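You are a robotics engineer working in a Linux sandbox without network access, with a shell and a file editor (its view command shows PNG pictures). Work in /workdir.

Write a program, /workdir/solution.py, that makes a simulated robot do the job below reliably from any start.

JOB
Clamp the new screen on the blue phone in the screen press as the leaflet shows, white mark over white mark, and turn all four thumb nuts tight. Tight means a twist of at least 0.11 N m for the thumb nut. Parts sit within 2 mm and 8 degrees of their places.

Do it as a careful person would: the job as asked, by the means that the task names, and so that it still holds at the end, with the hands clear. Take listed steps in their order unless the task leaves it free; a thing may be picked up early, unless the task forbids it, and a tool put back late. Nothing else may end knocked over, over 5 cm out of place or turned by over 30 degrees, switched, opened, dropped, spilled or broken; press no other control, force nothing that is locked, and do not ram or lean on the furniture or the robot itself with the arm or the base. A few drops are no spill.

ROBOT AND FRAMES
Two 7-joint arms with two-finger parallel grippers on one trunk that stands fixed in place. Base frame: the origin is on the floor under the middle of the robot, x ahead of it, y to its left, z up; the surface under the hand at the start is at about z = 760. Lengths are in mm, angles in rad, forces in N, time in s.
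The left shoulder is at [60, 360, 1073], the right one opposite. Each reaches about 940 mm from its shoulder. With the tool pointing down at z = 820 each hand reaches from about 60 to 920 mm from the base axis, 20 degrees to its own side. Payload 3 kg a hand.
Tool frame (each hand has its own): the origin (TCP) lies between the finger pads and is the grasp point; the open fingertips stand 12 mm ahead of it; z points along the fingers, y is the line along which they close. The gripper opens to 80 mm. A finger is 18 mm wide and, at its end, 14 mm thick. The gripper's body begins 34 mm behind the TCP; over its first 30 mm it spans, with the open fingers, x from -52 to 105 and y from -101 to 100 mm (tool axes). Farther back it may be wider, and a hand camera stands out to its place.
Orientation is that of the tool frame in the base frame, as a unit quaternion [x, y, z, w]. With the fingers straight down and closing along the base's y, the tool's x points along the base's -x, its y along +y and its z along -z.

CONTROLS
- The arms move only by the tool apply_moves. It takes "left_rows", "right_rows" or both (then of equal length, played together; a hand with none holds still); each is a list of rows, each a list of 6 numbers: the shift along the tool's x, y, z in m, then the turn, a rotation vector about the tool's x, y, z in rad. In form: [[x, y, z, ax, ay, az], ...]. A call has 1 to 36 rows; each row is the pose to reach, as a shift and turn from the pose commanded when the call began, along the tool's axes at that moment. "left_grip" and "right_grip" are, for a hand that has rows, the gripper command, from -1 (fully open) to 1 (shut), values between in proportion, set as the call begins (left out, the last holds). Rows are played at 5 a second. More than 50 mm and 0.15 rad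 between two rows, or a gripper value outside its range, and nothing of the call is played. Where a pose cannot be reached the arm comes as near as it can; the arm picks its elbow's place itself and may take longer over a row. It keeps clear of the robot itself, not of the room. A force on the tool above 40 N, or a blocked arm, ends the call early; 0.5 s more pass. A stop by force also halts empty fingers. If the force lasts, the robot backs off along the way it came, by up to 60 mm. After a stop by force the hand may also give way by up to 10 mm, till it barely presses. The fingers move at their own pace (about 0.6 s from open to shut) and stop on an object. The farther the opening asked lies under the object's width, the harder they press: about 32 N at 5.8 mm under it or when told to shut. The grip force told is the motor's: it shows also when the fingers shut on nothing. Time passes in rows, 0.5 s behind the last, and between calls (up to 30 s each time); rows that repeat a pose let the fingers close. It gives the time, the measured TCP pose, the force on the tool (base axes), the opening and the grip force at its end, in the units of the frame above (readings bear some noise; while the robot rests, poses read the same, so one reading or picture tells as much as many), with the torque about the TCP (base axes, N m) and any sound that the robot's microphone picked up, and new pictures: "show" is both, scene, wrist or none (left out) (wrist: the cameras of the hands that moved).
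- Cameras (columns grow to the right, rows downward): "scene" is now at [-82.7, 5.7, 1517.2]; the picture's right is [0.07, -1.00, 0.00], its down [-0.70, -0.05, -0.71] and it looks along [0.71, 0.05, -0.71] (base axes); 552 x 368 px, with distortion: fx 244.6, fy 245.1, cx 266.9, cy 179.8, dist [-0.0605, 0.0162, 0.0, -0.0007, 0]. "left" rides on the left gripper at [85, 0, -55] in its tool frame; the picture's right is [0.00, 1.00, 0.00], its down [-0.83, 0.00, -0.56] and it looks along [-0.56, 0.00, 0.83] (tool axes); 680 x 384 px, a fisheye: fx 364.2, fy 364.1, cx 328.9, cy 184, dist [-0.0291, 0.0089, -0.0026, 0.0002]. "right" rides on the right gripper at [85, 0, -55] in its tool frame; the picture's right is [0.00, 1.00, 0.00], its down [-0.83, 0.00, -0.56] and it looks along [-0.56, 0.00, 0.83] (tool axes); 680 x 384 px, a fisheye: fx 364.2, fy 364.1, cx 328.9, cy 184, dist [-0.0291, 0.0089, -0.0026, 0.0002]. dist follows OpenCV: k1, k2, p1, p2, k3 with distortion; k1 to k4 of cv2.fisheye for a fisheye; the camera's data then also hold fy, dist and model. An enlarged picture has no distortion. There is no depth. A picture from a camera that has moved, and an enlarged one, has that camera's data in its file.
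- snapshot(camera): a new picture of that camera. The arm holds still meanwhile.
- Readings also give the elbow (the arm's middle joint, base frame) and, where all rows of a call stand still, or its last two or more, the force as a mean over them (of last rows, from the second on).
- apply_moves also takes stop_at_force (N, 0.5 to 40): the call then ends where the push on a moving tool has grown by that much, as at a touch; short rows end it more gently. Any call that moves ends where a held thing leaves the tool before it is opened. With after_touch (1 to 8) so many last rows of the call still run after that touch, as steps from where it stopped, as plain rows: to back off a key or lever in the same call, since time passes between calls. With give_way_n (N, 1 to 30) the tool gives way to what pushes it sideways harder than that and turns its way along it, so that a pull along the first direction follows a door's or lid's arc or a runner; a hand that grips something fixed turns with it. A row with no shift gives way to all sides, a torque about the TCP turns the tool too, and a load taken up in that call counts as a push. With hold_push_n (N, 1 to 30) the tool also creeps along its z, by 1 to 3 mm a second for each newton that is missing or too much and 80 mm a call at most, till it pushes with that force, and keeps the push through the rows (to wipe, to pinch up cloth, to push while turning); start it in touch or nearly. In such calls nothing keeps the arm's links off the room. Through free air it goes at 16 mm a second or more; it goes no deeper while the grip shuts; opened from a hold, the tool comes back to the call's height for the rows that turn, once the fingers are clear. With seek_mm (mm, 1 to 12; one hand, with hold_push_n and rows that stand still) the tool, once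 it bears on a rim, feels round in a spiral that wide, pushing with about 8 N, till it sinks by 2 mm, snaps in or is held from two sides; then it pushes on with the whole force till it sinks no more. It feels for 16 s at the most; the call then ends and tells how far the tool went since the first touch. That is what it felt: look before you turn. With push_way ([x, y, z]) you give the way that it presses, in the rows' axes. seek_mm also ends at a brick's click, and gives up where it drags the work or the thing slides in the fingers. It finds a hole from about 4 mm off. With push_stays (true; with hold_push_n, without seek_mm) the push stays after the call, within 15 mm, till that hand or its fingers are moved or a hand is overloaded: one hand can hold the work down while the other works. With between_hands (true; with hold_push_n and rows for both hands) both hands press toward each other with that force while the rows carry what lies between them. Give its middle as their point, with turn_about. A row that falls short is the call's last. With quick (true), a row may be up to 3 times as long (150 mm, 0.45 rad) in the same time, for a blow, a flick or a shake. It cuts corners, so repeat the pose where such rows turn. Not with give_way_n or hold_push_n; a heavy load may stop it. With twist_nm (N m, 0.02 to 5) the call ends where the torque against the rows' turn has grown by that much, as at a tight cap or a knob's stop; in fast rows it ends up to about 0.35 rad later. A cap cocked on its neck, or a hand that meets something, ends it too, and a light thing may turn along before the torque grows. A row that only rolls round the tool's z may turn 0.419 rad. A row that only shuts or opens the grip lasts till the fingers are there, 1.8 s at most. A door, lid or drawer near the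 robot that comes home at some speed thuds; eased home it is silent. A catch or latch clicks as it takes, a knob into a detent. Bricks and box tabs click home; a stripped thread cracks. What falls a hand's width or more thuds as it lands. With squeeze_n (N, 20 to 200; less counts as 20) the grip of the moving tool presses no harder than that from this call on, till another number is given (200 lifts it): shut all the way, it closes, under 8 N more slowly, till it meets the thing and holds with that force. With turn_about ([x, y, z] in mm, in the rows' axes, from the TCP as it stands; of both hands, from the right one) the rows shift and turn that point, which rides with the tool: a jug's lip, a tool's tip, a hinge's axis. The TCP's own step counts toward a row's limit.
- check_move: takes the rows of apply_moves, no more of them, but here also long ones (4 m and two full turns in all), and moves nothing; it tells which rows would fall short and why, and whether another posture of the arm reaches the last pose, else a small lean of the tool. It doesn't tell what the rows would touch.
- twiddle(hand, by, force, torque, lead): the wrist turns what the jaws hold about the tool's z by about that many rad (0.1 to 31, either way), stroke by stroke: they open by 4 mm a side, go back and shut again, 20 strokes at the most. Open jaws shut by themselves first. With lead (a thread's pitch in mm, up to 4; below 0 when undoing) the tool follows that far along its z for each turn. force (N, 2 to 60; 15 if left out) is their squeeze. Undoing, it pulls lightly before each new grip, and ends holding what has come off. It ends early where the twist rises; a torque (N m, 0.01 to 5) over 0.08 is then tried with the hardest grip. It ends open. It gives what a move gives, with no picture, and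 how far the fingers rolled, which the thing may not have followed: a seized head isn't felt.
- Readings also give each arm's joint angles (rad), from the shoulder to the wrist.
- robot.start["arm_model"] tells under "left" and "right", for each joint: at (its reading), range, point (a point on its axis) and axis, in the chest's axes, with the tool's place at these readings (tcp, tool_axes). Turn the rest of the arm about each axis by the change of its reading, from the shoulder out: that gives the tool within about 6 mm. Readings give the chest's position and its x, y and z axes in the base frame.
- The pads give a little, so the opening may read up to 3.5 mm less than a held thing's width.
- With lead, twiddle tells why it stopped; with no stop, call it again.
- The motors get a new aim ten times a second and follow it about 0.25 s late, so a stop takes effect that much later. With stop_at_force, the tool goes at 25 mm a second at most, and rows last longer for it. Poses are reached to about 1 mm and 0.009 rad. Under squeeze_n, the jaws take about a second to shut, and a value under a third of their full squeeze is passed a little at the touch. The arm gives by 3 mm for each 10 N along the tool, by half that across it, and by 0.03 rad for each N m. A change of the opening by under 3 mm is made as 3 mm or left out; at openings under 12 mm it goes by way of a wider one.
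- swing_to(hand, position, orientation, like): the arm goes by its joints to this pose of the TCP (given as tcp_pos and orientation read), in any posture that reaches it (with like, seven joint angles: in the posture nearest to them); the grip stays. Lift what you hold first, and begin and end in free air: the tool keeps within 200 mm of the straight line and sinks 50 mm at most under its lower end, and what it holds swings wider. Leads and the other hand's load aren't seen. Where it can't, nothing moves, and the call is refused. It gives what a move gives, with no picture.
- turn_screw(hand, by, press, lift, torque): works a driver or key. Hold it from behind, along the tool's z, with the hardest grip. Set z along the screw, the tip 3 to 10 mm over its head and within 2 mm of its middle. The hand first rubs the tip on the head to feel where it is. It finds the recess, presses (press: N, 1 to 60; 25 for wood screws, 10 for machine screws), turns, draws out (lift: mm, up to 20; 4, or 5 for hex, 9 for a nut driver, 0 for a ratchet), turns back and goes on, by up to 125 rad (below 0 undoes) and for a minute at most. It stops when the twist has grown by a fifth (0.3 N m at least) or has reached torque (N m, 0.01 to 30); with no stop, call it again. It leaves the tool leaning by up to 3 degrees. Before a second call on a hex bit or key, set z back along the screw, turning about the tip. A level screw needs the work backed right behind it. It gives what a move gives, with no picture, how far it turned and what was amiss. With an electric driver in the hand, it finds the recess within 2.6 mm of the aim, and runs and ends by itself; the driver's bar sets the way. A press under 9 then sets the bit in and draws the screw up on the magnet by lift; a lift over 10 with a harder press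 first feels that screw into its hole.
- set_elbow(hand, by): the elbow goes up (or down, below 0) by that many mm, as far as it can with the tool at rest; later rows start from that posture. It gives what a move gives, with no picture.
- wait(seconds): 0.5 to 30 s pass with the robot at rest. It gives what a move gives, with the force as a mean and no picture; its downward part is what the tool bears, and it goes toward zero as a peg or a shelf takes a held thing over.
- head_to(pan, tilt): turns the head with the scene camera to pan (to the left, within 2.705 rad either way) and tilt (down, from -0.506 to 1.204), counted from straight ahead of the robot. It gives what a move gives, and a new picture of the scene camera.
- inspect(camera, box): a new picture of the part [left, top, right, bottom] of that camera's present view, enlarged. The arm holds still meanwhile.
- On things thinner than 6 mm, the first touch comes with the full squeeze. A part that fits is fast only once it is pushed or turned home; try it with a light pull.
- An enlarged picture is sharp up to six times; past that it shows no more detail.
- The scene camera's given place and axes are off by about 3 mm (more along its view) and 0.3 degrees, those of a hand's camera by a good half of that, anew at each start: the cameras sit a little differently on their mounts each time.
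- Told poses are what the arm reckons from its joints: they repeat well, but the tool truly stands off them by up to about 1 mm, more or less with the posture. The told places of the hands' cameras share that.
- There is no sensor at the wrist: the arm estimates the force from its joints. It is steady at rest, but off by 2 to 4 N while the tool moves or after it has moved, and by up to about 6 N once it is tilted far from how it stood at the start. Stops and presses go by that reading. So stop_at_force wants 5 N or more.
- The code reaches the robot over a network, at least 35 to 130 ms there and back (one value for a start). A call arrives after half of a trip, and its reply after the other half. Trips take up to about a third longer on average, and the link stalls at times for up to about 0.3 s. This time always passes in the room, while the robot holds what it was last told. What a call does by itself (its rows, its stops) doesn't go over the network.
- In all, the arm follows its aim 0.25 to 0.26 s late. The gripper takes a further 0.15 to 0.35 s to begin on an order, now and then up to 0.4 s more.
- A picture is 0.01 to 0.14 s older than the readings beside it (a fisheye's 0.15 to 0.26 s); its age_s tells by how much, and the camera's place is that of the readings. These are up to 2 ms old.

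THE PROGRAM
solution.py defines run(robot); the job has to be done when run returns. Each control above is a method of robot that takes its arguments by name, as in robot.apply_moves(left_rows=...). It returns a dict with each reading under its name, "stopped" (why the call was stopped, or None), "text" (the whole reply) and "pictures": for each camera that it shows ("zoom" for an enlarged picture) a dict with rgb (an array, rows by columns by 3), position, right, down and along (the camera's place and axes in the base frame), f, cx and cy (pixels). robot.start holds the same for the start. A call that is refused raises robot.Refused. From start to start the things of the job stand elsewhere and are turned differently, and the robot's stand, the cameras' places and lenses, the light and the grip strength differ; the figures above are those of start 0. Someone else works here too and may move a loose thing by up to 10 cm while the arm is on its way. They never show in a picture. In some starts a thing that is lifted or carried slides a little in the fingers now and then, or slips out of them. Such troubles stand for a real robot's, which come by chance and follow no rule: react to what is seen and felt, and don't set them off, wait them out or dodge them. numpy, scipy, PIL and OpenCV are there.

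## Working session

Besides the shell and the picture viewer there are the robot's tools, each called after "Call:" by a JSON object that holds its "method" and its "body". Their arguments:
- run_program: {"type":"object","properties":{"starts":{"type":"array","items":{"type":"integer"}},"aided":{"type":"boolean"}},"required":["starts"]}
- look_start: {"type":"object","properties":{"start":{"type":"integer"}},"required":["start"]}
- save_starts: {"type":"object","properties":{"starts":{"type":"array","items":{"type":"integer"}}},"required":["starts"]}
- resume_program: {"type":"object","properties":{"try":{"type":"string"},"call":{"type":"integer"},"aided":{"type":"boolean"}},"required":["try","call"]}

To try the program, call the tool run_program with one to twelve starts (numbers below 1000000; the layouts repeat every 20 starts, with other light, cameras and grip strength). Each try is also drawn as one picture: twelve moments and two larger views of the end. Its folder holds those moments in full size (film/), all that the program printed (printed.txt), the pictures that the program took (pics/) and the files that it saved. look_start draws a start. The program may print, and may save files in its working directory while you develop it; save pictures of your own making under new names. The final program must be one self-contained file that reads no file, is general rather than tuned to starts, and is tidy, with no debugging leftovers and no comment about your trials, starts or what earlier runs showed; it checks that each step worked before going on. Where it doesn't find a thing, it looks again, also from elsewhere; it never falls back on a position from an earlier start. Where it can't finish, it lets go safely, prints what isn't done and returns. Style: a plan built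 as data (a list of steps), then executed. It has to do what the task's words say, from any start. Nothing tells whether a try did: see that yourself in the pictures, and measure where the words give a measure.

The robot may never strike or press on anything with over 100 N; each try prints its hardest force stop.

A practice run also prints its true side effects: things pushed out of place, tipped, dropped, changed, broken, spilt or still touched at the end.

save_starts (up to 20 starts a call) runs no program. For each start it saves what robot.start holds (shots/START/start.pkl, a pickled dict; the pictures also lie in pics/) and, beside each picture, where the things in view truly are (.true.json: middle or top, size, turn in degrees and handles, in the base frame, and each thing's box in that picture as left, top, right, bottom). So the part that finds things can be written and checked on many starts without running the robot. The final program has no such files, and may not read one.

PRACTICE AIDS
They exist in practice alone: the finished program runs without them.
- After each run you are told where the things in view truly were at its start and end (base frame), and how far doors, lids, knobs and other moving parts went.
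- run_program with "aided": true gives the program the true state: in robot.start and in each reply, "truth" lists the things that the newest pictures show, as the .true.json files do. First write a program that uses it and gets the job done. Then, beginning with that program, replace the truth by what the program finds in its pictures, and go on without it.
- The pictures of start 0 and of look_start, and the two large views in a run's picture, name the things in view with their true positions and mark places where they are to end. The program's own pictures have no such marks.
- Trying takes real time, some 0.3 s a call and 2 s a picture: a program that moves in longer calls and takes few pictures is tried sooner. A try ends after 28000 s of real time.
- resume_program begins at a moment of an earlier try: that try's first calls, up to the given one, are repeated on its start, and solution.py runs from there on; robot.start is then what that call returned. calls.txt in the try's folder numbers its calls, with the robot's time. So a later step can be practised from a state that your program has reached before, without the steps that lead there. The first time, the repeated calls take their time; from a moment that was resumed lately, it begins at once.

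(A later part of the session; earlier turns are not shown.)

```bash
cd /workdir && ls && wc -l src/*.py && cat build.py && cat src/a_geometry.py src/b_vision.py
```

```text
base.py
build.py
dev
geo.py
lay.py
mont.py
pics
runs
shots
solution.py
src
start0
  214 src/a_geometry.py
  171 src/b_vision.py
  155 src/c_survey.py
  203 src/d_hand.py
   75 src/e_planner.py
  454 src/f_job.py
   57 src/g_plan.py
 1329 total
import glob,sys,re
src=''.join(open(f).read() for f in sorted(glob.glob('/workdir/src/*.py')))
if 'final' in sys.argv:
    src=''.join(l for l in src.splitlines(True) if '# DBG' not in l)
else:
    src+=open('/workdir/dev/dbg.py').read()
    for a in sys.argv[1:]: src+='\n'+(open(a).read() if a.endswith('.py') else a)+'\n'
open('/workdir/solution.py','w').write(src);compile(src,'solution.py','exec');print(len(src.splitlines()),'lines')
"""Clamp a new screen on the phone in the screen press.

The head camera surveys the table. Each hand calibrates its own camera on the press. Every part is
then measured from close by, grasped, measured again in the hand, set down under a force guard and
checked. Last, the four thumb nuts are run down and tightened crosswise.

Lengths are in mm, angles in rad. A pose is a 4 x 4 matrix in the base frame. A part's origin is the
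middle of its underside, with x along its length (toward the white mark, if it has one).
"""
from collections import Counter, namedtuple
from functools import lru_cache
from itertools import product, takewhile

import cv2
import numpy as np
from numpy.linalg import inv, norm
from scipy.spatial.transform import Rotation


class Setback(Exception):
    """A step did not work out and may be tried again."""


# ---------------------------------------------------------------------------------------- frames

X, Y, Z = np.eye(3)


def pose(shift=(0, 0, 0), turn=(0, 0, 0)):
    """The pose with this shift and this rotation vector."""
    matrix = np.eye(4)
    matrix[:3, :3] = cv2.Rodrigues(np.array(turn, float))[0]
    matrix[:3, 3] = shift
    return matrix


def frame(origin, axes):
    """The pose with this origin and these axes as its columns."""
    matrix = pose(origin)
    matrix[:3, :3] = axes
    return matrix


def carry(matrix, points):
    return np.asarray(points, float) @ matrix[:3, :3].T + matrix[:3, 3]


def turn_of(matrix):
    return Rotation.from_matrix(matrix[:3, :3]).as_rotvec()


def heading(matrix):
    return np.arctan2(matrix[1, 0], matrix[0, 0])


def slope(matrix):
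    return np.arccos(np.clip(matrix[2, 2], -1, 1))


def level(matrix, z):
    """The upright pose with the same heading at height z."""
    return pose((*matrix[:2, 3], z), heading(matrix) * Z)


def wrap(angle, period=2 * np.pi):
    return (angle + period / 2) % period - period / 2


class Box:
    """A block between two corners in its own frame; it hides things or is in the way."""

    def __init__(self, place, low, high):
        low, high = np.array(low, float), np.array(high, float)
        self.place = place @ pose((low + high) / 2)
        self.half = (high - low) / 2
        self.inward = inv(self.place)
        self.low, self.high = self.corners().min(0), self.corners().max(0)

    def corners(self):
        return carry(self.place, self.half * list(product((-1, 1), repeat=3)))

    def distance(self, points):
        over = np.abs(carry(self.inward, points)) - self.half
        return norm(np.maximum(over, 0), axis=-1) + np.minimum(over.max(-1), 0)

    def hides(self, eye, points):
        start = carry(self.inward, eye)
        ray = carry(self.inward, points) - start + 1e-9
        low, high = (-self.half - start) / ray, (self.half - start) / ray
        enter, leave = np.minimum(low, high).max(-1), np.maximum(low, high).min(-1)
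        return (enter < leave) & (enter < 1) & (leave > 0)

    def skin(self, spacing):
        """Points all over the surface."""
        lines = [np.linspace(-h, h, int(np.ceil(2 * h / spacing)) + 1) for h in self.half]
        grid = np.stack(np.meshgrid(*lines), -1).reshape(-1, 3)
        return carry(self.place, grid[np.isclose(np.abs(grid), self.half).any(1)])


# ---------------------------------------------------------------------------------------- shapes


def rectangle(x0, x1, half_width):
    return np.array([(x0, -half_width), (x1, -half_width), (x1, half_width), (x0, half_width)], float)


def polygon(radius, corners, centre=(0, 0)):
    angles = np.arange(corners) * 2 * np.pi / corners
    return centre + radius * np.c_[np.cos(angles), np.sin(angles)]


def rounded(length, width, radius):
    arc = polygon(radius, 16)
    signs = np.array([(1, 1), (-1, 1), (-1, -1), (1, -1)])
    inner = signs * (length / 2 - radius, width / 2 - radius)
    return np.vstack([inner[k] + arc[np.arange(4 * k, 4 * k + 5) % 16] for k in range(4)])


def line(start, end, spacing):
    """Edge samples along a line, as rows of point and direction."""
    start, along = np.array(start, float), np.subtract(end, start)
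    count = max(1, round(norm(along) / spacing))
    points = start + np.outer((np.arange(count) + 0.5) / count, along)
    return np.c_[points, np.tile(along / norm(along), (count, 1))]


def loop(outline, z, spacing):
    ends = np.c_[outline, np.full(len(outline), z)]
    return np.vstack([line(a, b, spacing) for a, b in zip(ends, np.roll(ends, -1, 0))])


class Prism:
    """A convex outline drawn up to a height, with prints or holes on its top and maybe a collar below."""

    def __init__(self, outline, height, spacing, prints=(), sunk=0, collar=0, bevel=0.02):
        self.height, self.collar, self.bevel = height, collar, bevel
        self.size = np.append(2 * outline.max(0), height)
        self.rim = loop(outline, height, spacing)
        self.foot = loop(outline, collar, 2 * spacing)
        self.top = np.vstack([self.rim] + [loop(p, height - sunk, spacing) for p in prints])

    def box(self, place, grow=0):
        half = self.size / 2 + grow
        return Box(place, (-half[0], -half[1], 0), (half[0], half[1], self.height + grow))

    def edges(self, eye):
        """The edge samples that show from the eye, which is given in the shape's frame."""
        sight = eye - self.foot[:, :3]
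        facing = (np.cross(self.foot[:, 3:], Z) * sight).sum(1) > 0.12 * norm(sight, axis=1)
        return np.vstack([self.top, self.foot[facing]])


class Press(Prism):
    """The base plate with its four threaded studs and eight guide pins."""

    STUDS = np.array([(-43, 40), (43, -40), (43, 40), (-43, -40)], float)
    PINS = np.array([(i * x, j * y) for x, y in ((33, 58), (14, 73.5)) for i in (-1, 1) for j in (-1, 1)])
    DECK, PIN_TOP, STUD_TOP = 16, 43, 70

    def __init__(self):
        super().__init__(rectangle(-55.6, 55.6, 87.6), self.DECK, 3)
        tips = [loop(polygon(2, 10, s), self.STUD_TOP, 9) for s in self.STUDS]
        tips += [loop(polygon(1.1, 6, p), self.PIN_TOP, 9) for p in self.PINS]
        self.top = np.vstack([self.rim] + tips)

    def edges(self, eye):
        posts = [(s, self.STUD_TOP - 18, self.STUD_TOP - 4) for s in self.STUDS]
        posts += [(p, self.DECK + 2, self.PIN_TOP - 6) for p in self.PINS]
        flanks = []
        for centre, low, high in posts:
            toward = (eye[:2] - centre) / norm(eye[:2] - centre)
            lean = min(3.03 / norm(eye[:2] - centre), 1)
            for side in (-1, 1):
                at = centre + 3.03 * (lean * toward + side * np.sqrt(1 - lean ** 2) * toward[::-1] * (1, -1))
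                flanks.append(line((*at, low), (*at, high), 2))
        return np.vstack([self.top] + flanks)


class Leaflet:
    """The sheet that leans back behind the press; its origin is the middle of its lower edge."""

    HALF_WIDTH, LENGTH, LEAN = 210, 300, np.radians(30)
    size, bevel = np.array([150, 420, 260]), 0.02

    def edges(self, eye):
        w, up = self.HALF_WIDTH, 130 * np.array([np.sin(self.LEAN), 0, np.cos(self.LEAN)])
        return np.vstack([line(-w * Y, w * Y, 5), line(w * Y, w * Y + up, 3), line(-w * Y, up - w * Y, 3)])

    def box(self, place):
        w = self.HALF_WIDTH
        return Box(place @ pose(turn=self.LEAN * Y), (0, -w, -5), (150, w, self.LENGTH + 5))


class Part(Prism):
    """A kind of part. Its symmetry is 1, 2, or 0 if it is round."""

    def __init__(self, name, symmetry, *prism, **details):
        super().__init__(*prism, **details)
        self.name, self.symmetry = name, symmetry


PRESS, LEAFLET, BOARD = Press(), Leaflet(), Prism(rounded(270, 660, 8), 6, 8)
BED_PAD = Part("red bed pad", 2, rounded(139.6, 58.6, 9), 5, 3)
PHONE = Part("blue phone", 1, rounded(139.8, 58.8, 9), 9, 3, sunk=2, prints=[
    rectangle(-64.3, 56.1, 23.6), rectangle(24, 52.1, 20), rectangle(15, 19.9, 20),
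    rectangle(-60.1, -44.1, 8), rectangle(57.9, 66, 10.1)])
SCREEN = Part("new screen", 1, rounded(135.9, 54.9, 7), 3.5, 2.5, prints=[
    rectangle(57.9, 65, 10.1), rectangle(60.7, 62.1, 6)])
CUSHION = Part("green cushion pad", 2, rounded(139.6, 58.6, 9), 5, 3)
PLATE = Part("press plate", 2, rounded(139.4, 58.4, 9), 8, 3)
BAR = Part("clamp bar", 2, rectangle(-53.8, 53.8, 8.8), 10, 3, bevel=0.3, prints=[
    polygon(3.85, 24, (x, 0)) for x in (-43, 43)])
WASHER = Part("washer", 0, polygon(9.03, 40), 6, 1.5, prints=[polygon(3.5, 20)])
NUT = Part("thumb nut", 0, polygon(13.05, 12), 14, 1.5, collar=4, prints=[polygon(3.3, 16)])


# ---------------------------------------------------------------------------------------- vision

Fit = namedtuple("Fit", "place support")


class View:
    """A picture without distortion, the pose of its camera, and the boxes known to hide things."""

    def __init__(self, rgb, camera, focal, centre, blockers=()):
        self.rgb, self.camera, self.focal, self.centre = rgb, camera, focal, np.array(centre, float)
        self.blockers = list(blockers)
        self.size = np.array(rgb.shape[1::-1])
        self.tone = cv2.GaussianBlur(16 * np.sqrt(rgb.astype(np.float32) + 8), (0, 0), 0.9)
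        self.faint = max(1.2, 2.5 * np.median(norm(np.diff(self.tone, axis=1), axis=2)))

    def pixels(self, points):
        """Where points in the camera's frame show."""
        return self.focal * points[..., :2] / np.maximum(points[..., 2:], 1) + self.centre

    def colours(self, place, points):
        at = self.pixels(carry(inv(self.camera) @ place, points)).astype(np.float32)
        return cv2.remap(self.rgb, at[None], None, cv2.INTER_LINEAR)[0].astype(float)

    def outline(self, shape, place, in_camera=None):
        """The shape's edge samples in sight: their points, pixels and normals in the picture."""
        in_camera = inv(self.camera) @ place if in_camera is None else in_camera
        edges = shape.edges(inv(in_camera)[:3, 3])
        at = self.pixels(carry(in_camera, edges[:, :3]))
        along = self.pixels(carry(in_camera, edges[:, :3] + 0.1 * edges[:, 3:])) - at
        seen = ((at > 4) & (at < self.size - 5)).all(1)
        for box in self.blockers:
            seen &= ~box.hides(self.camera[:3, 3], carry(place, edges[:, :3]))
        normal = along[:, ::-1] * (1, -1) / (norm(along, axis=1, keepdims=True) + 1e-9)
        return edges[seen, :3], at[seen], normal[seen]

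    def probe(self, at, normal, width):
        """The offset and the strength of the likeliest edge across each sample."""
        reach = int(2.5 * width + 3)
        steps = np.arange(-reach, reach + 1)
        across = at[:, None] + steps[None, :, None] * normal[:, None]
        along = normal[:, None, ::-1] * (1, -1)
        profile = np.mean([cv2.remap(self.tone, (across + k * along).astype(np.float32), None, cv2.INTER_LINEAR,
                                     borderMode=cv2.BORDER_REPLICATE) for k in (-1.5, 0, 1.5)], 0)
        rise = norm(profile[:, 2:] - profile[:, :-2], axis=2) / 2
        before, peak, after = rise[:, :-2], rise[:, 1:-1], rise[:, 2:]
        offset = steps[2:-2] + np.clip(0.5 * (before - after) / np.minimum(before - 2 * peak + after, -1e-6), -0.5, 0.5)
        strength = peak ** 2 / (peak ** 2 + self.faint ** 2) * ((peak >= before) & (peak > after))
        best = (strength * peak ** 0.3 * np.exp(-0.5 * (offset / width) ** 2)).argmax(1)
        rows = np.arange(len(at))
        return offset[rows, best], strength[rows, best]

    def grain(self, shrink):
        """Edge strength and direction at a coarser scale, as numbers with twice the edge's angle."""
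        tone = cv2.resize(self.tone, None, fx=1 / shrink, fy=1 / shrink, interpolation=cv2.INTER_AREA)
        dx, dy = (cv2.Sobel(tone, cv2.CV_32F, *d) / 8 for d in ((1, 0), (0, 1)))
        field = ((dx + 1j * dy) ** 2).sum(2)
        field = field / (np.abs(field) + 2 * self.faint ** 2)
        return field.astype(np.complex64)

    def scale(self, place):
        """Pixels per mm at a place."""
        return self.focal / carry(inv(self.camera), place[:3, 3])[2]


def align(views, shape, model, doubt, rough):
    """Pull a shape's edges onto those in the pictures.

    model(x) gives the shape's place and each camera's pose; doubt holds the prior spread of each x;
    rough is how far off, in mm, the edges may lie at first. Returns x and the share of edges found.
    """
    x, doubt = np.zeros(len(doubt)), np.array(doubt, float)

    def in_cameras(values):
        place, cameras = model(values)
        return [inv(camera) @ place for camera in cameras]

    for share in (1, 1, 0.7, 0.5, 0.35, 0.25, 0.15, 0.1, 0.1):
        place, now = model(x)[0], in_cameras(x)
        nudged = [in_cameras(x + 1e-4 * unit) for unit in np.eye(len(x))]
        rows, misses, weights, widths, near = [], [], [], [], []
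        for k, view in enumerate(views):
            points, at, normal = view.outline(shape, place, now[k])
            if len(points) < 12:
                return x, 0.0
            width = max(1.4, share * rough * view.scale(place))
            offset, strength = view.probe(at, normal, width)
            rows.append(np.stack([((view.pixels(carry(m[k], points)) - at) * normal).sum(1) / 1e-4 for m in nudged], 1))
            misses.append(offset)
            weights.append(strength)
            widths.append(np.full(len(at), width))
            near.append(np.abs(offset) < max(1.2, 0.25 * view.scale(place)))
        rows, misses, weights, widths, near = map(np.concatenate, (rows, misses, weights, widths, near))
        step = np.zeros(len(x))
        for _ in range(3):
            weight = weights / (1 + ((misses - rows @ step) / (0.7 * widths)) ** 2) ** 2 / widths ** 2
            step = np.linalg.solve(rows.T @ (rows * weight[:, None]) + np.diag(doubt ** -2),
                                   rows.T @ (weight * misses) - x / doubt ** 2)
        x = x + step
    return x, float(np.mean(near & (weights > 0.5)))


def refine(views, shape, place, doubt, rough):
    """Fit a shape near a place. Doubt is along and about its own axes; a bevel blurs its width."""

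    def model(x):
        widened = np.diag([1, 1 + 2 * x[6] / shape.size[1], 1, 1])
        return place @ pose(x[:3], x[3:6]) @ widened, [view.camera for view in views]

    x, support = align(views, shape, model, [*doubt, shape.bevel], rough)
    return Fit(place @ pose(x[:3], x[3:6]), support)


def locate(view, shape, guesses, spans, pitch, doubt):
    """Try each guess at all shifts within the spans (vectors), then refine the likeliest few."""
    shrink = max(1.0, 0.8 * pitch * view.scale(guesses[0]))
    grain = view.grain(shrink)
    counts = [int(np.ceil(norm(span) / pitch)) for span in spans]
    shifts = np.array(list(product(*(np.linspace(-1, 1, 2 * n + 1) for n in counts)))) @ np.array(spans, float)
    inward, found = inv(view.camera), []
    for guess in guesses:
        points, _, normal = view.outline(shape, guess)
        if len(points) < 12:
            continue
        at = view.pixels(carry(inward @ guess, points) + (shifts @ inward[:3, :3].T)[:, None])
        cell = np.clip(((at + 0.5) / shrink).astype(int), 0, np.array(grain.shape[::-1]) - 1)
        score = (grain[cell[..., 1], cell[..., 0]] * (normal @ (1, -1j)) ** 2).real.mean(1)
        found.append((score.max(), pose(shifts[score.argmax()]) @ guess))
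    found.sort(key=lambda f: -f[0])
    fits = [refine([view], shape, place, doubt, pitch) for _, place in found[:6]]
    return max(fits, key=lambda fit: fit.support, default=Fit(guesses[0], 0.0))


def from_above(views, low, high, z):
    """Join pictures taken from one spot into one that looks straight down, 1 mm to a pixel at height z."""
    eye = views[0].camera[:3, 3]
    xs, ys = np.arange(high[0], low[0], -1.0), np.arange(high[1], low[1], -1.0)
    ground = np.stack(np.broadcast_arrays(xs[:, None], ys[None], z), -1)
    total, weights = np.zeros(ground.shape), np.full(ground.shape[:2], 1e-6)
    for view in views:
        at = view.pixels(carry(inv(view.camera), ground)).astype(np.float32)
        weight = np.clip(np.minimum(at - 1, view.size - 2 - at).min(-1) / 40, 0, 1) ** 2
        total += weight[..., None] * cv2.remap(view.rgb, at, None, cv2.INTER_CUBIC)
        weights += weight
    camera = frame(eye, np.c_[-Y, -X, -Z])
    return View((total / weights[..., None]).astype(np.uint8), camera, eye[2] - z, (ys[0] - eye[1], xs[0] - eye[0]))


def spot(top_view, edges, z, headings, count, shrink):
    """The places in a view from above whose edges best match a flat outline at height z."""
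    grain = top_view.grain(shrink)
    scale = top_view.scale(pose(z * Z))
    half = int(norm(edges[:, :2], axis=1).max() * scale / shrink) + 2
    best, best_heading = np.full(grain.shape, -1.0), np.zeros(grain.shape)
    for angle in headings:
        turned = (edges[:, :2] @ (1, 1j)) * np.exp(1j * angle) * scale / shrink
        cells = (np.round(half - turned.real).astype(int), np.round(half - turned.imag).astype(int))
        kernel = np.zeros((2 * half + 1,) * 2, complex)
        np.add.at(kernel, cells, ((edges[:, 3:5] @ (1, 1j)) * np.exp(1j * angle)) ** 2 / len(edges))
        score = sum(cv2.filter2D(np.ascontiguousarray(a), -1, b.astype(np.float32), borderType=cv2.BORDER_CONSTANT)
                    for a, b in ((grain.real, kernel.real), (-grain.imag, kernel.imag)))
        best_heading[score > best] = angle
        best = np.maximum(best, score)
    rows, columns = np.nonzero(best >= cv2.dilate(best, np.ones((7, 7))))
    places = []
    for k in np.argsort(-best[rows, columns])[:count]:
        offset = ((np.array([columns[k], rows[k]]) + 0.5) * shrink - 0.5 - top_view.centre) / scale
        x, y = top_view.camera[:2, 3] - offset[::-1]
        places.append(Fit(pose((x, y, z), best_heading[rows[k], columns[k]] * Z), best[rows[k], columns[k]]))
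    return places
```

```bash
cd /workdir && cat src/c_survey.py src/d_hand.py
```

```text
# ---------------------------------------------------------------------------------------- survey

TABLE_Z = 760
BOARD_Z = TABLE_Z + BOARD.height
LYING_FLAT = (3, 3, 3, 0.001, 0.001, 0.05)
LYING_ANYHOW = (3, 3, 4, 0.2, 0.2, 0.15)
HALF_TURN = np.radians(np.arange(-90, 90, 3))


class Thing:
    """A part that lies somewhere, and how often each hand has failed with it."""

    def __init__(self, part, place):
        self.part, self.place, self.failures = part, place, Counter()

    def box(self, grow=0):
        return self.part.box(self.place, grow)


def find_board(top):
    guess = spot(top, BOARD.rim, BOARD_Z, np.radians(np.arange(-30, 31)), 1, 3)[0].place
    return refine([top], BOARD, level(guess, TABLE_Z), (5, 5, 10, 0.006, 0.006, 0.02), 5)


def find_press(top, board):
    spots = spot(top, PRESS.rim, BOARD_Z + PRESS.DECK, HALF_TURN, 12, 2)
    guesses = [level(s.place, BOARD_Z) for s in spots if on_bench(board, s.place)][:5]
    fits = [locate(top, PRESS, [guess], [3 * X, 3 * Y], 1, LYING_FLAT) for guess in guesses]
    return max(fits, key=lambda fit: fit.support, default=Fit(board, 0.0))


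def find_leaflet(top, board):
    guess = board @ pose((BOARD.size[0] / 2 + 10, 0, 5))
    return locate(top, LEAFLET, [guess], [30 * X, 150 * Y], 1.5, (3, 3, 0.1, 0.001, 0.001, 0.02))


def on_bench(board, place):
    """Whether a place lies on the board or close to it."""
    x, y, _ = carry(inv(board), place[:3, 3])
    return -200 < x < 260 and abs(y) < 455


def grid(xs, ys, z):
    return [(x, y, z) for x in xs for y in ys]


def tell_flat(top, place, grey):
    """Which of the five flat parts has its top face at this place, and which way round."""

    def fitted(part):
        guess = pose(-part.height * Z) @ place
        turns = [half + nudge for half in (0, np.pi) for nudge in (-0.03, 0, 0.03)]
        return locate(top, part, [guess @ pose(turn=turn * Z) for turn in turns], [4 * X, 4 * Y], 1, LYING_FLAT)

    red, green, blue = np.median(top.colours(place, grid(np.linspace(-55, 55, 9), (-15, 0, 15), 0)), 0) / grey
    border = (top.colours(place, loop(rounded(132, 51, 6), 0, 3)[:, :3]) / grey).mean(1)
    if red > 1.6 * green:
        part = BED_PAD
    elif green > 1.25 * red and green > 1.4 * blue:
        part = CUSHION
    elif fitted(PHONE).support > 0.75:
        part = PHONE
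    else:
        part = SCREEN if np.percentile(border, 10) < 1.05 else PLATE
    return Thing(part, fitted(part).place)


def find_things(top, board, blockers, z=BOARD_Z):
    """The loose parts that lie at about height z in a view from above."""
    grey = np.median(top.colours(board, grid(np.linspace(-120, 120, 13), np.linspace(-310, 310, 31), 6)), 0)
    things = []

    def spots(edges, height, headings, shrink, least):
        for found in spot(top, edges, z + height, headings, 40, shrink):
            middle = found.place[:3, 3]
            taken = blockers + [thing.box(3) for thing in things]
            if found.support > least and on_bench(board, found.place):
                if not any(box.hides(top.camera[:3, 3], middle) for box in taken):
                    yield found.place

    def tint(place, points):
        return np.median(top.colours(place, points), 0) / grey

    for place in spots(loop(rounded(138, 57, 8), 0, 3), 10, HALF_TURN, 2, 0.8):
        things.append(tell_flat(top, place, grey))
    for place in spots(BAR.top, 10, HALF_TURN, 1.5, 0.66):
        red, _, blue = tint(place, grid(np.linspace(-30, 30, 9), (-4, 0, 4), 0))
        if blue > 1.7 * red:
            things.append(Thing(BAR, pose(-BAR.height * Z) @ place))
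    knob = np.vstack([loop(polygon(12.8, 40), 0, 9), loop(polygon(3.3, 16), 0, 9)])
    for part, edges, ring, least in ((NUT, knob, 8, 0.72), (WASHER, WASHER.top, 6.2, 0.66)):
        for place in spots(edges, part.height - 1, [0], 1, least):
            red, _, blue = tint(place, loop(polygon(ring, 12), 0, 9)[:, :3])
            if blue < 1.4 * red:
                things.append(Thing(part, pose(-part.height * Z) @ place))
    return things


def postures(part, place, heights):
    """Ways in which a part may lie near a place: turned a little, tipped, or higher or lower."""
    length, width, height = part.size
    if part.symmetry:
        tips = [(0, 0), (6 / width, 0), (-6 / width, 0), (0, 7 / length), (0, -7 / length)]
        turns = [pose(turn=angle * Z) @ pose(turn=(*tip, 0)) for tip in tips for angle in (-0.08, -0.04, 0, 0.04, 0.08)]
    else:
        turns = [pose()] + [pose(turn=(*tip, 0)) for angle in (0.15, 0.55) for tip in polygon(angle, 8)]
    return [pose(rise * Z) @ place @ pose(height * Z) @ turn @ pose(-height * Z) for turn in turns for rise in heights]


class Scene:
    """What is known of the bench. The places of laid parts are kept in the frame of the press."""

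    def __init__(self, board, leaflet, press):
        self.board, self.leaflet, self.press = board, leaflet, press
        self.loose, self.laid, self.risers = [], [], []

    def shift(self, change):
        self.board, self.leaflet, self.press = (change @ place for place in (self.board, self.leaflet, self.press))
        for thing in self.loose:
            thing.place = change @ thing.place

    def floors(self):
        return [Box(self.board, (-600, -900, -50), (600, 900, 0)), BOARD.box(self.board)] + self.risers

    def stack(self):
        return [thing.part.box(self.press @ thing.place) for thing in self.laid]

    def walls(self):
        """The leaflet, and the two ends of the room that the job may take up."""
        ends = [Box(self.board @ pose(y * Y), (-600, -100, 0), (600, 100, 150)) for y in (-620, 620)]
        return [LEAFLET.box(self.leaflet)] + ends

    def posts(self):
        posts = [(stud, PRESS.STUD_TOP) for stud in PRESS.STUDS] + [(pin, PRESS.PIN_TOP) for pin in PRESS.PINS]
        return [Box(self.press @ pose((*at, 0)), (-3, -3, 0), (3, 3, top)) for at, top in posts]

    def supports(self):
        """What the fingertips may come very near to."""
        return self.floors() + [PRESS.box(self.press)] + self.stack()

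    def obstacles(self, besides=None):
        """What the hand should keep well away from."""
        return self.walls() + self.posts() + [thing.box(1) for thing in self.loose if thing is not besides]

    def in_press(self, thing):
        return (np.abs(carry(inv(self.press), thing.place[:3, 3])[:2]) < PRESS.size[:2] / 2).all()

    def renew(self, things):
        """Take over a new list of loose things, but keep what is known of those that have not moved."""
        known, self.loose = self.loose, [thing for thing in self.loose if self.in_press(thing)]
        for thing in things:
            same = [old for old in known if old.part is thing.part and norm((old.place - thing.place)[:2, 3]) < 9]
            self.loose.append(same[0] if same and same[0] not in self.loose else thing)


# ---------------------------------------------------------------------------------------- hands

DOWN = np.diag([-1.0, 1.0, -1.0, 1.0])
TIP = 12
SQUEEZE = 20
GUARD = 6


def tool_at(stance):
    """A stance is x, y, z, the unwrapped yaw, and the lean about the base's x and y."""
    return pose(stance[:3], (*stance[4:], 0)) @ pose(turn=stance[3] * Z) @ DOWN


def stance_of(tool, near_yaw):
    axis = np.cross(-Z, tool[:3, 2])
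    lean = axis / np.sinc(np.arcsin(min(norm(axis), 1)) / np.pi)
    yaw = heading(pose(turn=-lean) @ tool @ DOWN)
    return np.array([*tool[:3, 3], near_yaw + wrap(yaw - near_yaw), *lean[:2]])


def between(stances, step, turn):
    """The stances after the first, with as many put between them as the step and the turn ask for."""
    path = []
    for start, end in zip(stances, stances[1:]):
        change = end - start
        count = max(1, int(np.ceil(max(norm(change[:3]) / step, (abs(change[3]) + norm(change[4:])) / turn))))
        path += [start + change * (k + 1) / count for k in range(count)]
    return path


def finger_boxes(tool, opening):
    sections = ((9, 15, -6, TIP), (10, 21, -16, -6), (10, 27, -45, -16))
    return [Box(tool @ pose(turn=turn * Z), (-x, opening / 2, low), (x, opening / 2 + thick, high))
            for turn in (0, np.pi) for x, thick, low, high in sections]


@lru_cache(maxsize=None)
def hand_skin(opening):
    """Points all over the fingers, the gripper's body, its camera and the wrist, in the tool's frame."""
    body = (((-22, -90, -40), (22, 90, -33)), ((-22, -98, -45), (22, 98, -40)), ((-22, -102, -105), (22, 102, -45)),
            ((-52, -15, -82), (-22, 15, -45)), ((22, -14, -85), (108, 14, -47)))
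    return np.vstack([box.skin(4) for box in finger_boxes(pose(), opening)] +
                     [Box(pose(), low, high).skin(12) for low, high in body] +
                     [Box(pose(), (-50, -50, -260), (50, 50, -105)).skin(35)])


def room(tool, opening, boxes):
    """How far the hand keeps from the nearest of the boxes."""
    points = carry(tool, hand_skin(round(opening)))
    low, high = points.min(0) - 12, points.max(0) + 12
    near = [box for box in boxes if (box.low < high).all() and (box.high > low).all()]
    inside = [points[((points > box.low - 12) & (points < box.high + 12)).all(1)] for box in near]
    return min([12.0] + [box.distance(some).min() for box, some in zip(near, inside) if len(some)])


def camera_of(picture):
    return frame(picture["position"], np.c_[picture["right"], picture["down"], picture["along"]])


def zoom_box(lens, points):
    """The box of a camera's picture that holds these points, which are given in the camera's frame."""
    off_axis = np.maximum(norm(points[:, :2], axis=1), 1e-9)
    if lens.get("model") == "fisheye":
        radius, terms = np.minimum(np.arctan2(off_axis, points[:, 2]), 1.3), lens["dist"]
    else:
        radius, terms = off_axis / points[:, 2], lens["dist"][:2]
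    radius = radius * np.polyval([*terms[::-1], 1], radius ** 2)
    at = lens["f"] * points[:, :2] * (radius / off_axis)[:, None] + (lens["cx"], lens["cy"])
    size = np.array(lens["rgb"].shape[1::-1])
    low, high = np.clip(at.min(0), 0, size - 20), np.clip(at.max(0), 20, size)
    return [int(v) for v in (*low, *np.maximum(high, low + 20))]


class Hand:
    """One arm with its gripper and its camera."""

    def __init__(self, robot, side):
        self.robot, self.side, self.sign = robot, side, 1 if side == "left" else -1
        self.read(robot.start)
        self.aim = self.stance
        self.lens = robot.start["pictures"][side]
        self.mount = inv(self.tool) @ camera_of(self.lens)
        self.camera_error = np.zeros(6)
        self.calibrated = False
        self.steady = False

    def read(self, reply):
        axes = Rotation.from_quat(reply[f"{self.side}_orientation"]).as_matrix()
        self.tool = frame(reply[f"{self.side}_tcp_pos"], axes)
        self.opening = reply[f"{self.side}_gripper_width"]
        self.force = np.array(reply[f"{self.side}_wrist_force"])
        self.stance = stance_of(self.tool, self.bearing(self.tool) + self.sign * reply[f"{self.side}_joint angles"][6])

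    def take_over(self, reply):
        """Go on from wherever a call has left the tool."""
        self.read(reply)
        self.aim, self.steady = self.stance, False

    def has(self, part):
        return -4 < self.opening - part.size[1] < 2

    def from_shoulder(self, tool):
        return carry(tool, -210 * Z)[:2] - (60, 360 * self.sign)

    def bearing(self, tool):
        return np.arctan2(*self.from_shoulder(tool)[::-1])

    def easy_yaw(self, tool):
        """The yaw that puts the wrist in the middle of its range."""
        return self.bearing(tool) - self.sign * np.pi / 4

    def stance_for(self, tool):
        return stance_of(tool, self.easy_yaw(tool))

    def upright(self, place):
        """The easiest pose of the tool over a place."""
        tool = pose(place[:3, 3] + TIP * Z) @ DOWN
        return frame(tool[:3, 3], (pose(turn=self.easy_yaw(tool) * Z) @ DOWN)[:3, :3])

    def strain(self, tool):
        """Zero for a pose that is easy to reach, growing toward the arm's limits."""
        reach, roll = norm(self.from_shoulder(tool)), abs(self.stance_for(tool)[3] - self.easy_yaw(tool))
        if not 270 < reach < 830 or roll > 2.8:
            return np.inf
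        return max(0, reach - 740) / 15 + max(0, 360 - reach) / 15 + 10 * max(0, roll - 2.2)

    def rows(self, start, stances):
        steps = [inv(tool_at(start)) @ tool_at(stance) for stance in stances]
        return [[float(v) for v in (*step[:3, 3] / 1000, *turn_of(step))] for step in steps]

    def can_follow(self, stances):
        path = between([self.aim, *stances], 400, 1.2)
        reply = self.robot.check_move(**{f"{self.side}_rows": self.rows(self.aim, path)})
        return "fall short" not in reply["text"]

    def move(self, stances, step=40, opening=None, **options):
        """Go through the stances. Returns why the move was stopped, or None."""
        if opening is not None:
            options[f"{self.side}_grip"] = float(np.clip(1 - opening / 40, -1, 1))
        path = between([self.aim, *stances], step, 0.14)
        while path:
            count = sum(1 for _ in takewhile(lambda stance: abs(stance[3] - self.aim[3]) < 2.9, path[:36]))
            reply = self.robot.apply_moves(**{f"{self.side}_rows": self.rows(self.aim, path[:count])}, **options)
            self.take_over(reply)
            goal, path = path[count - 1], path[count:]
            if reply["stopped"] or "out of reach" in reply["text"]:
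                return reply["stopped"] or "the pose is out of reach"
            self.aim = goal
        return None

    def go(self, *stances, **options):
        stopped = self.move(stances, **options)
        if stopped:
            raise Setback(f"the {self.side} arm was stopped: {stopped}")

    def feel_to(self, stance, slow=8):
        """Go straight to a stance under the force guard, the last mm slowly. Returns how far it fell short."""
        length = norm(stance[:3] - self.aim[:3])
        early = between([self.aim, stance + (self.aim - stance) * slow / length], 5, 0.1) if length > slow else []
        late = between([(early or [self.aim])[-1], stance], 2, 0.1)
        stopped = self.move(early + late, stop_at_force=GUARD)
        return norm(self.stance[:3] - stance[:3]) if stopped else 0.0

    def rest(self):
        """Let the arm come to rest, and bring the reckoned aim toward what it then reads."""
        if not self.steady:
            self.read(self.robot.wait(seconds=0.5))
            self.aim = self.aim + 0.2 * (self.stance - self.aim)
            self.steady = True

    def settle(self, stance):
        """Nudge the tool sideways till it reads as asked."""
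        for _ in range(8):
            self.rest()
            miss = stance - self.stance
            if norm(miss[:2]) + 60 * abs(miss[3]) < 0.4:
                break
            self.go(self.aim + miss * (0.6, 0.6, 0, 0.6, 0, 0))

    def grip(self, opening, squeeze=SQUEEZE):
        """Open or shut the fingers and wait till they stand."""
        self.move([self.aim] * 2, opening=opening, squeeze_n=squeeze)
        for _ in range(4):
            before, self.steady = self.opening, False
            self.rest()
            if abs(self.opening - before) < 0.6:
                break

    def camera(self, tool, told_axes, error):
        """The true pose of the camera whose axes were told, given the error of its mount."""
        turn = tool[:3, :3] @ pose(turn=error[3:])[:3, :3] @ tool[:3, :3].T
        return frame(carry(tool, self.mount[:3, 3] + error[:3]), turn @ told_axes)

    def look(self, box, blockers=()):
        """An enlarged picture of a box."""
        self.rest()
        corners = carry(inv(self.tool @ self.mount), box.corners())
        picture = self.robot.inspect(camera=self.side, box=zoom_box(self.lens, corners))["pictures"]["zoom"]
        camera = self.camera(self.tool, camera_of(picture)[:3, :3], self.camera_error)
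        blockers = finger_boxes(self.tool, self.opening) + list(blockers)
        return View(picture["rgb"], camera, picture["f"], (picture["cx"], picture["cy"]), blockers)
```

```bash
cd /workdir && cat src/e_planner.py src/g_plan.py dev/dbg.py
```

```text
# ---------------------------------------------------------------------------------------- grasps

Grasp = namedtuple("Grasp", "tool opening")
STAND_OFF = 50


def backed(tool, distance):
    return tool @ pose(-distance * Z)


def alike(part, seat):
    """The poses in which a part sits in its seat equally well."""
    count = part.symmetry or 12
    return [seat @ pose(turn=k * 2 * np.pi / count * Z) for k in range(count)]


def holds(part):
    """The ways to hold a part across its width, as a drawback and the tool's pose in the part's frame."""
    if part.symmetry:
        turns, pitches = (0, np.pi), (0,)
        shifts, leans = (0, -7, 7, -14, 14, -21, 21), (0, -0.05, 0.05, -0.09, 0.09, -0.14, 0.14, -0.2, 0.2)
    else:
        turns, pitches = np.arange(24) * np.pi / 12, (0, -0.2, 0.2, -0.4, 0.4)
        shifts, leans = (0,), (0, -0.15, 0.15)
    for turn, pitch, shift, lean in product(turns, pitches, shifts, leans):
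        for rise in (0, 1.5, 3, -1.5):
            tips = part.collar + 1.2 + rise
            if tips + abs(lean) * part.size[1] / 2 <= part.height - 2:
                drawback = 0.12 * abs(shift) + 25 * abs(lean) + 10 * abs(pitch) + 0.7 * abs(rise)
                aim = pose((shift, 0, tips), turn * Z) @ DOWN @ pose(turn=(lean, pitch, 0))
                yield drawback, backed(aim, TIP)


def crowding(scene, tool, opening, besides=None):
    """Zero where the hand has plenty of room, infinite where it would touch something."""
    if room(tool, opening, scene.supports()) < 0.3:
        return np.inf
    gap = room(tool, opening, scene.obstacles(besides))
    return np.inf if gap < 1 else max(0, 7 - gap) ** 2 / 4


def grasps(scene, hand, thing, seat):
    """The few best grasps with which the hand can take a thing and bring it to the seat."""
    part, options, found = thing.part, [], []
    for drawback, hold in holds(part):
        tool = thing.place @ hold
        drawback += hand.strain(tool) + 0.4 * abs(hand.stance_for(tool)[3] - hand.aim[3])
        if seat is not None and drawback < np.inf:
            drawback += min(hand.strain(place @ hold) for place in alike(part, seat)[::1 if part.symmetry else 4])
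        options += [(drawback + cramped, Grasp(tool, part.size[1] + spare)) for spare, cramped in ((10, 0), (5, 2))]
    for drawback, grasp in sorted(options, key=lambda option: option[0]):
        if drawback == np.inf or len(found) >= 3 and drawback > found[2][0]:
            break
        for distance in (0, 12, STAND_OFF):
            if drawback < np.inf:
                drawback += crowding(scene, backed(grasp.tool, distance), grasp.opening, thing) / (1 + distance / 6)
        if drawback < np.inf:
            found = sorted(found + [(drawback, grasp)], key=lambda option: option[0])
    return [grasp for _, grasp in found[:8]]


def free_spot(scene, hands, part):
    """A place on the board where these hands can leave a part and take it up again."""
    boxes = scene.obstacles() + scene.risers + [PRESS.box(scene.press)]
    reach = part.size[:2] / 2 + (0 if part.symmetry else 15, 15)
    footprint = Box(pose(), (*-reach, 0), (*reach, 1)).skin(8)

    def merit(place):
        gap = min(box.distance(carry(place, footprint)).min() for box in boxes)
        return min(gap, 30) - sum(hand.strain(hand.upright(place)) for hand in hands)

    spots = product(np.arange(-100, 101, 20), np.arange(-260, 261, 20), (0, np.pi / 2))
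    return max((scene.board @ pose((x, y, BOARD.height), turn * Z) for x, y, turn in spots), key=merit)


# ---------------------------------------------------------------------------------------- the plan

Step = namedtuple("Step", "name action arguments")
ATTEMPTS = 5
LENGTHWISE = np.pi / 2
BED_Z = PRESS.DECK
PHONE_Z = BED_Z + BED_PAD.height
SCREEN_Z = PHONE_Z + PHONE.height - 0.5
CUSHION_Z = SCREEN_Z + SCREEN.height
PLATE_Z = CUSHION_Z + CUSHION.height
BAR_Z = PLATE_Z + PLATE.height
WASHER_Z = BAR_Z + BAR.height
NUT_Z = WASHER_Z + WASHER.height
CROSSWISE = {"far left": (43, 40), "near right": (-43, -40), "far right": (43, -40), "near left": (-43, 40)}

PLAN = [
    Step("survey the bench", Job.survey, ()),
    Step("calibrate the right camera", Job.calibrate, ("right",)),
    Step("calibrate the left camera", Job.calibrate, ("left",)),
    Step("lay the bed pad", Job.lay, (BED_PAD, 0, 0, BED_Z, LENGTHWISE)),
    Step("lay the phone", Job.lay, (PHONE, 0, 0, PHONE_Z, LENGTHWISE)),
    Step("lay the screen, mark over mark", Job.lay, (SCREEN, 0, 0, SCREEN_Z, LENGTHWISE)),
    Step("lay the cushion pad", Job.lay, (CUSHION, 0, 0, CUSHION_Z, LENGTHWISE)),
    Step("lay the press plate", Job.lay, (PLATE, 0, 0, PLATE_Z, LENGTHWISE)),
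    Step("lay the right bar", Job.lay, (BAR, 0, -40, BAR_Z)),
    Step("lay the left bar", Job.lay, (BAR, 0, 40, BAR_Z)),
    *(Step(f"lay the {name} washer", Job.lay, (WASHER, *stud, WASHER_Z)) for name, stud in CROSSWISE.items()),
    *(Step(f"set the {name} nut on its stud", Job.lay, (NUT, *stud, NUT_SET)) for name, stud in CROSSWISE.items()),
]


def attempt(job, action, *arguments):
    """Do one thing. Returns whether it worked."""
    try:
        action(job, *arguments)
    except (Setback, job.robot.Refused) as setback:
        print(f"Setback: {setback}.")
        return False
    return True


def run(robot):
    robot = Spy(robot)  # DBG
    job = Job(robot)
    job = resumed(robot) or job  # DBG
    for number, step in enumerate(PLAN):
        if number < FIRST: continue  # DBG
        dbg("==", number, step.name, save_state(job, number))  # DBG
        if not any((k == 0 or attempt(job, Job.recover)) and attempt(job, step.action, *step.arguments)
                   for k in range(ATTEMPTS)):
            print(f"Not done: {step.name}, and the {len(PLAN) - number - 1} steps after it.")
            break
    else:
        print("The screen is clamped and all four nuts are tight.")
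    attempt(job, Job.finish)


# DEBUG HELPERS
import pickle, time
from PIL import Image
np.set_printoptions(precision=2, suppress=True, linewidth=200)
_N = [0]
_LOG = open("log.txt", "w")
def show(T): return f'{T[:3,3]} h {np.degrees(heading(T)):.1f} t {np.degrees(slope(T)):.1f}'
def delta(T): return f'{T[:3,3]} {np.degrees(turn_of(T)).round(1)}'
def dbg(*a, pic=None):
    tag = ""
    if pic:
        _N[0] += 1
        v, items = pic
        tag = f"#{_N[0]}"
        pickle.dump(dict(jpg=cv2.imencode(".png", v.rgb)[1], camera=v.camera, focal=v.focal, centre=v.centre,
                         blockers=[(b.place, b.half) for b in v.blockers],
                         items=[(getattr(s, "name", "press"), p) for s, p in items]), open(f"v{_N[0]:03d}.pk", "wb"))
    print(*a, tag, file=_LOG, flush=True)
_print = print
def print(*a, **k):
    _print(*a, **k)
    if "file" not in k: _print(*a, file=_LOG, flush=True)

_STD = ('clock', 'left_', 'right_', 'chest', 'head', 'left joints', 'right joints')
class Spy:
    """Logs every call."""
    def __init__(s, robot): s._r = robot; s._truth = []; s.calls = 0; s.start = robot.start; s.Refused = robot.Refused; s.f = open("replies.txt", "w"); s.last = robot.start
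    def __getattr__(s, name):
        fn = getattr(s._r, name)
        def call(**k):
            s.calls += 1
            o = fn(**k)
            side = next((d for d in ("left", "right") if d + "_rows" in k or k.get("hand") == d), None)
            ex = " | ".join(l for l in o["text"].split("\n") if not l.startswith(_STD))[:300] if name != "inspect" else ""
            ks = {a: (len(b), np.array(b[-1]) * [1000, 1000, 1000, 1, 1, 1]) if "rows" in a else b for a, b in k.items()}
            rd = [o.get("clock")] + ([np.array(o[side + "_tcp_pos"]), np.array(o[side + "_wrist_force"]), o[side + "_gripper_width"], np.array(o[side + "_joint angles"])] if side and side + "_tcp_pos" in o else [])
            _print(s.calls, name, ks, *rd, ex, file=s.f, flush=True)
            if o.get("truth"): s._truth = o["truth"]
            if "clock" in o: s.last = o
            return o
        return call
def truth(job, *names, near=None):
    T = getattr(job.robot, "_truth", [])
    near = job.scene.press if near is None else near
    return "TRUE " + "; ".join(f'{t["name"].split()[-1]} {t["centre"]} {t["yaw"]} {t["tilt"]} {t["foot_top_z"]}' for t in T if any(n in t["name"] for n in names) and norm(np.subtract(t["centre"][:2], near[:2, 3])) < 75) if T else ""
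def save_state(job, number):
    r = job.robot
    for o in (job, *job.hands.values()): o.robot = None
    for h in job.hands.values(): h.lens = dict(h.lens, rgb=np.empty(h.lens["rgb"].shape[:2] + (0,)))
    class P(pickle.Pickler):
        def persistent_id(s, o): return o.name if isinstance(o, Part) else ("class", o.__name__) if isinstance(o, type) and o.__name__ in ("Job", "Hand", "Scene", "Thing", "Box", "Load") else None
    with open(f"state{number:02d}.pk", "wb") as f: P(f).dump(job)
    for o in (job, *job.hands.values()): o.robot = r
    return f"call {r.calls} clock {r.last.get('clock')}"
def load_state(robot, path):
    class U(pickle.Unpickler):
        def persistent_load(s, i): return globals()[i[1]] if isinstance(i, tuple) else next(p for p in globals().values() if isinstance(p, Part) and p.name == i)
    job = U(open(path, "rb")).load()
    for o in (job, *job.hands.values()): o.robot = robot
    return job
FIRST, RESUME = 0, None
def resumed(robot):
    return load_state(robot, f"/workdir/runs/{RESUME}/state{FIRST:02d}.pk") if RESUME else None
_Job = Job.__init__
def _init(self, robot):
    if not RESUME: _Job(self, robot)
Job.__init__ = _init
```

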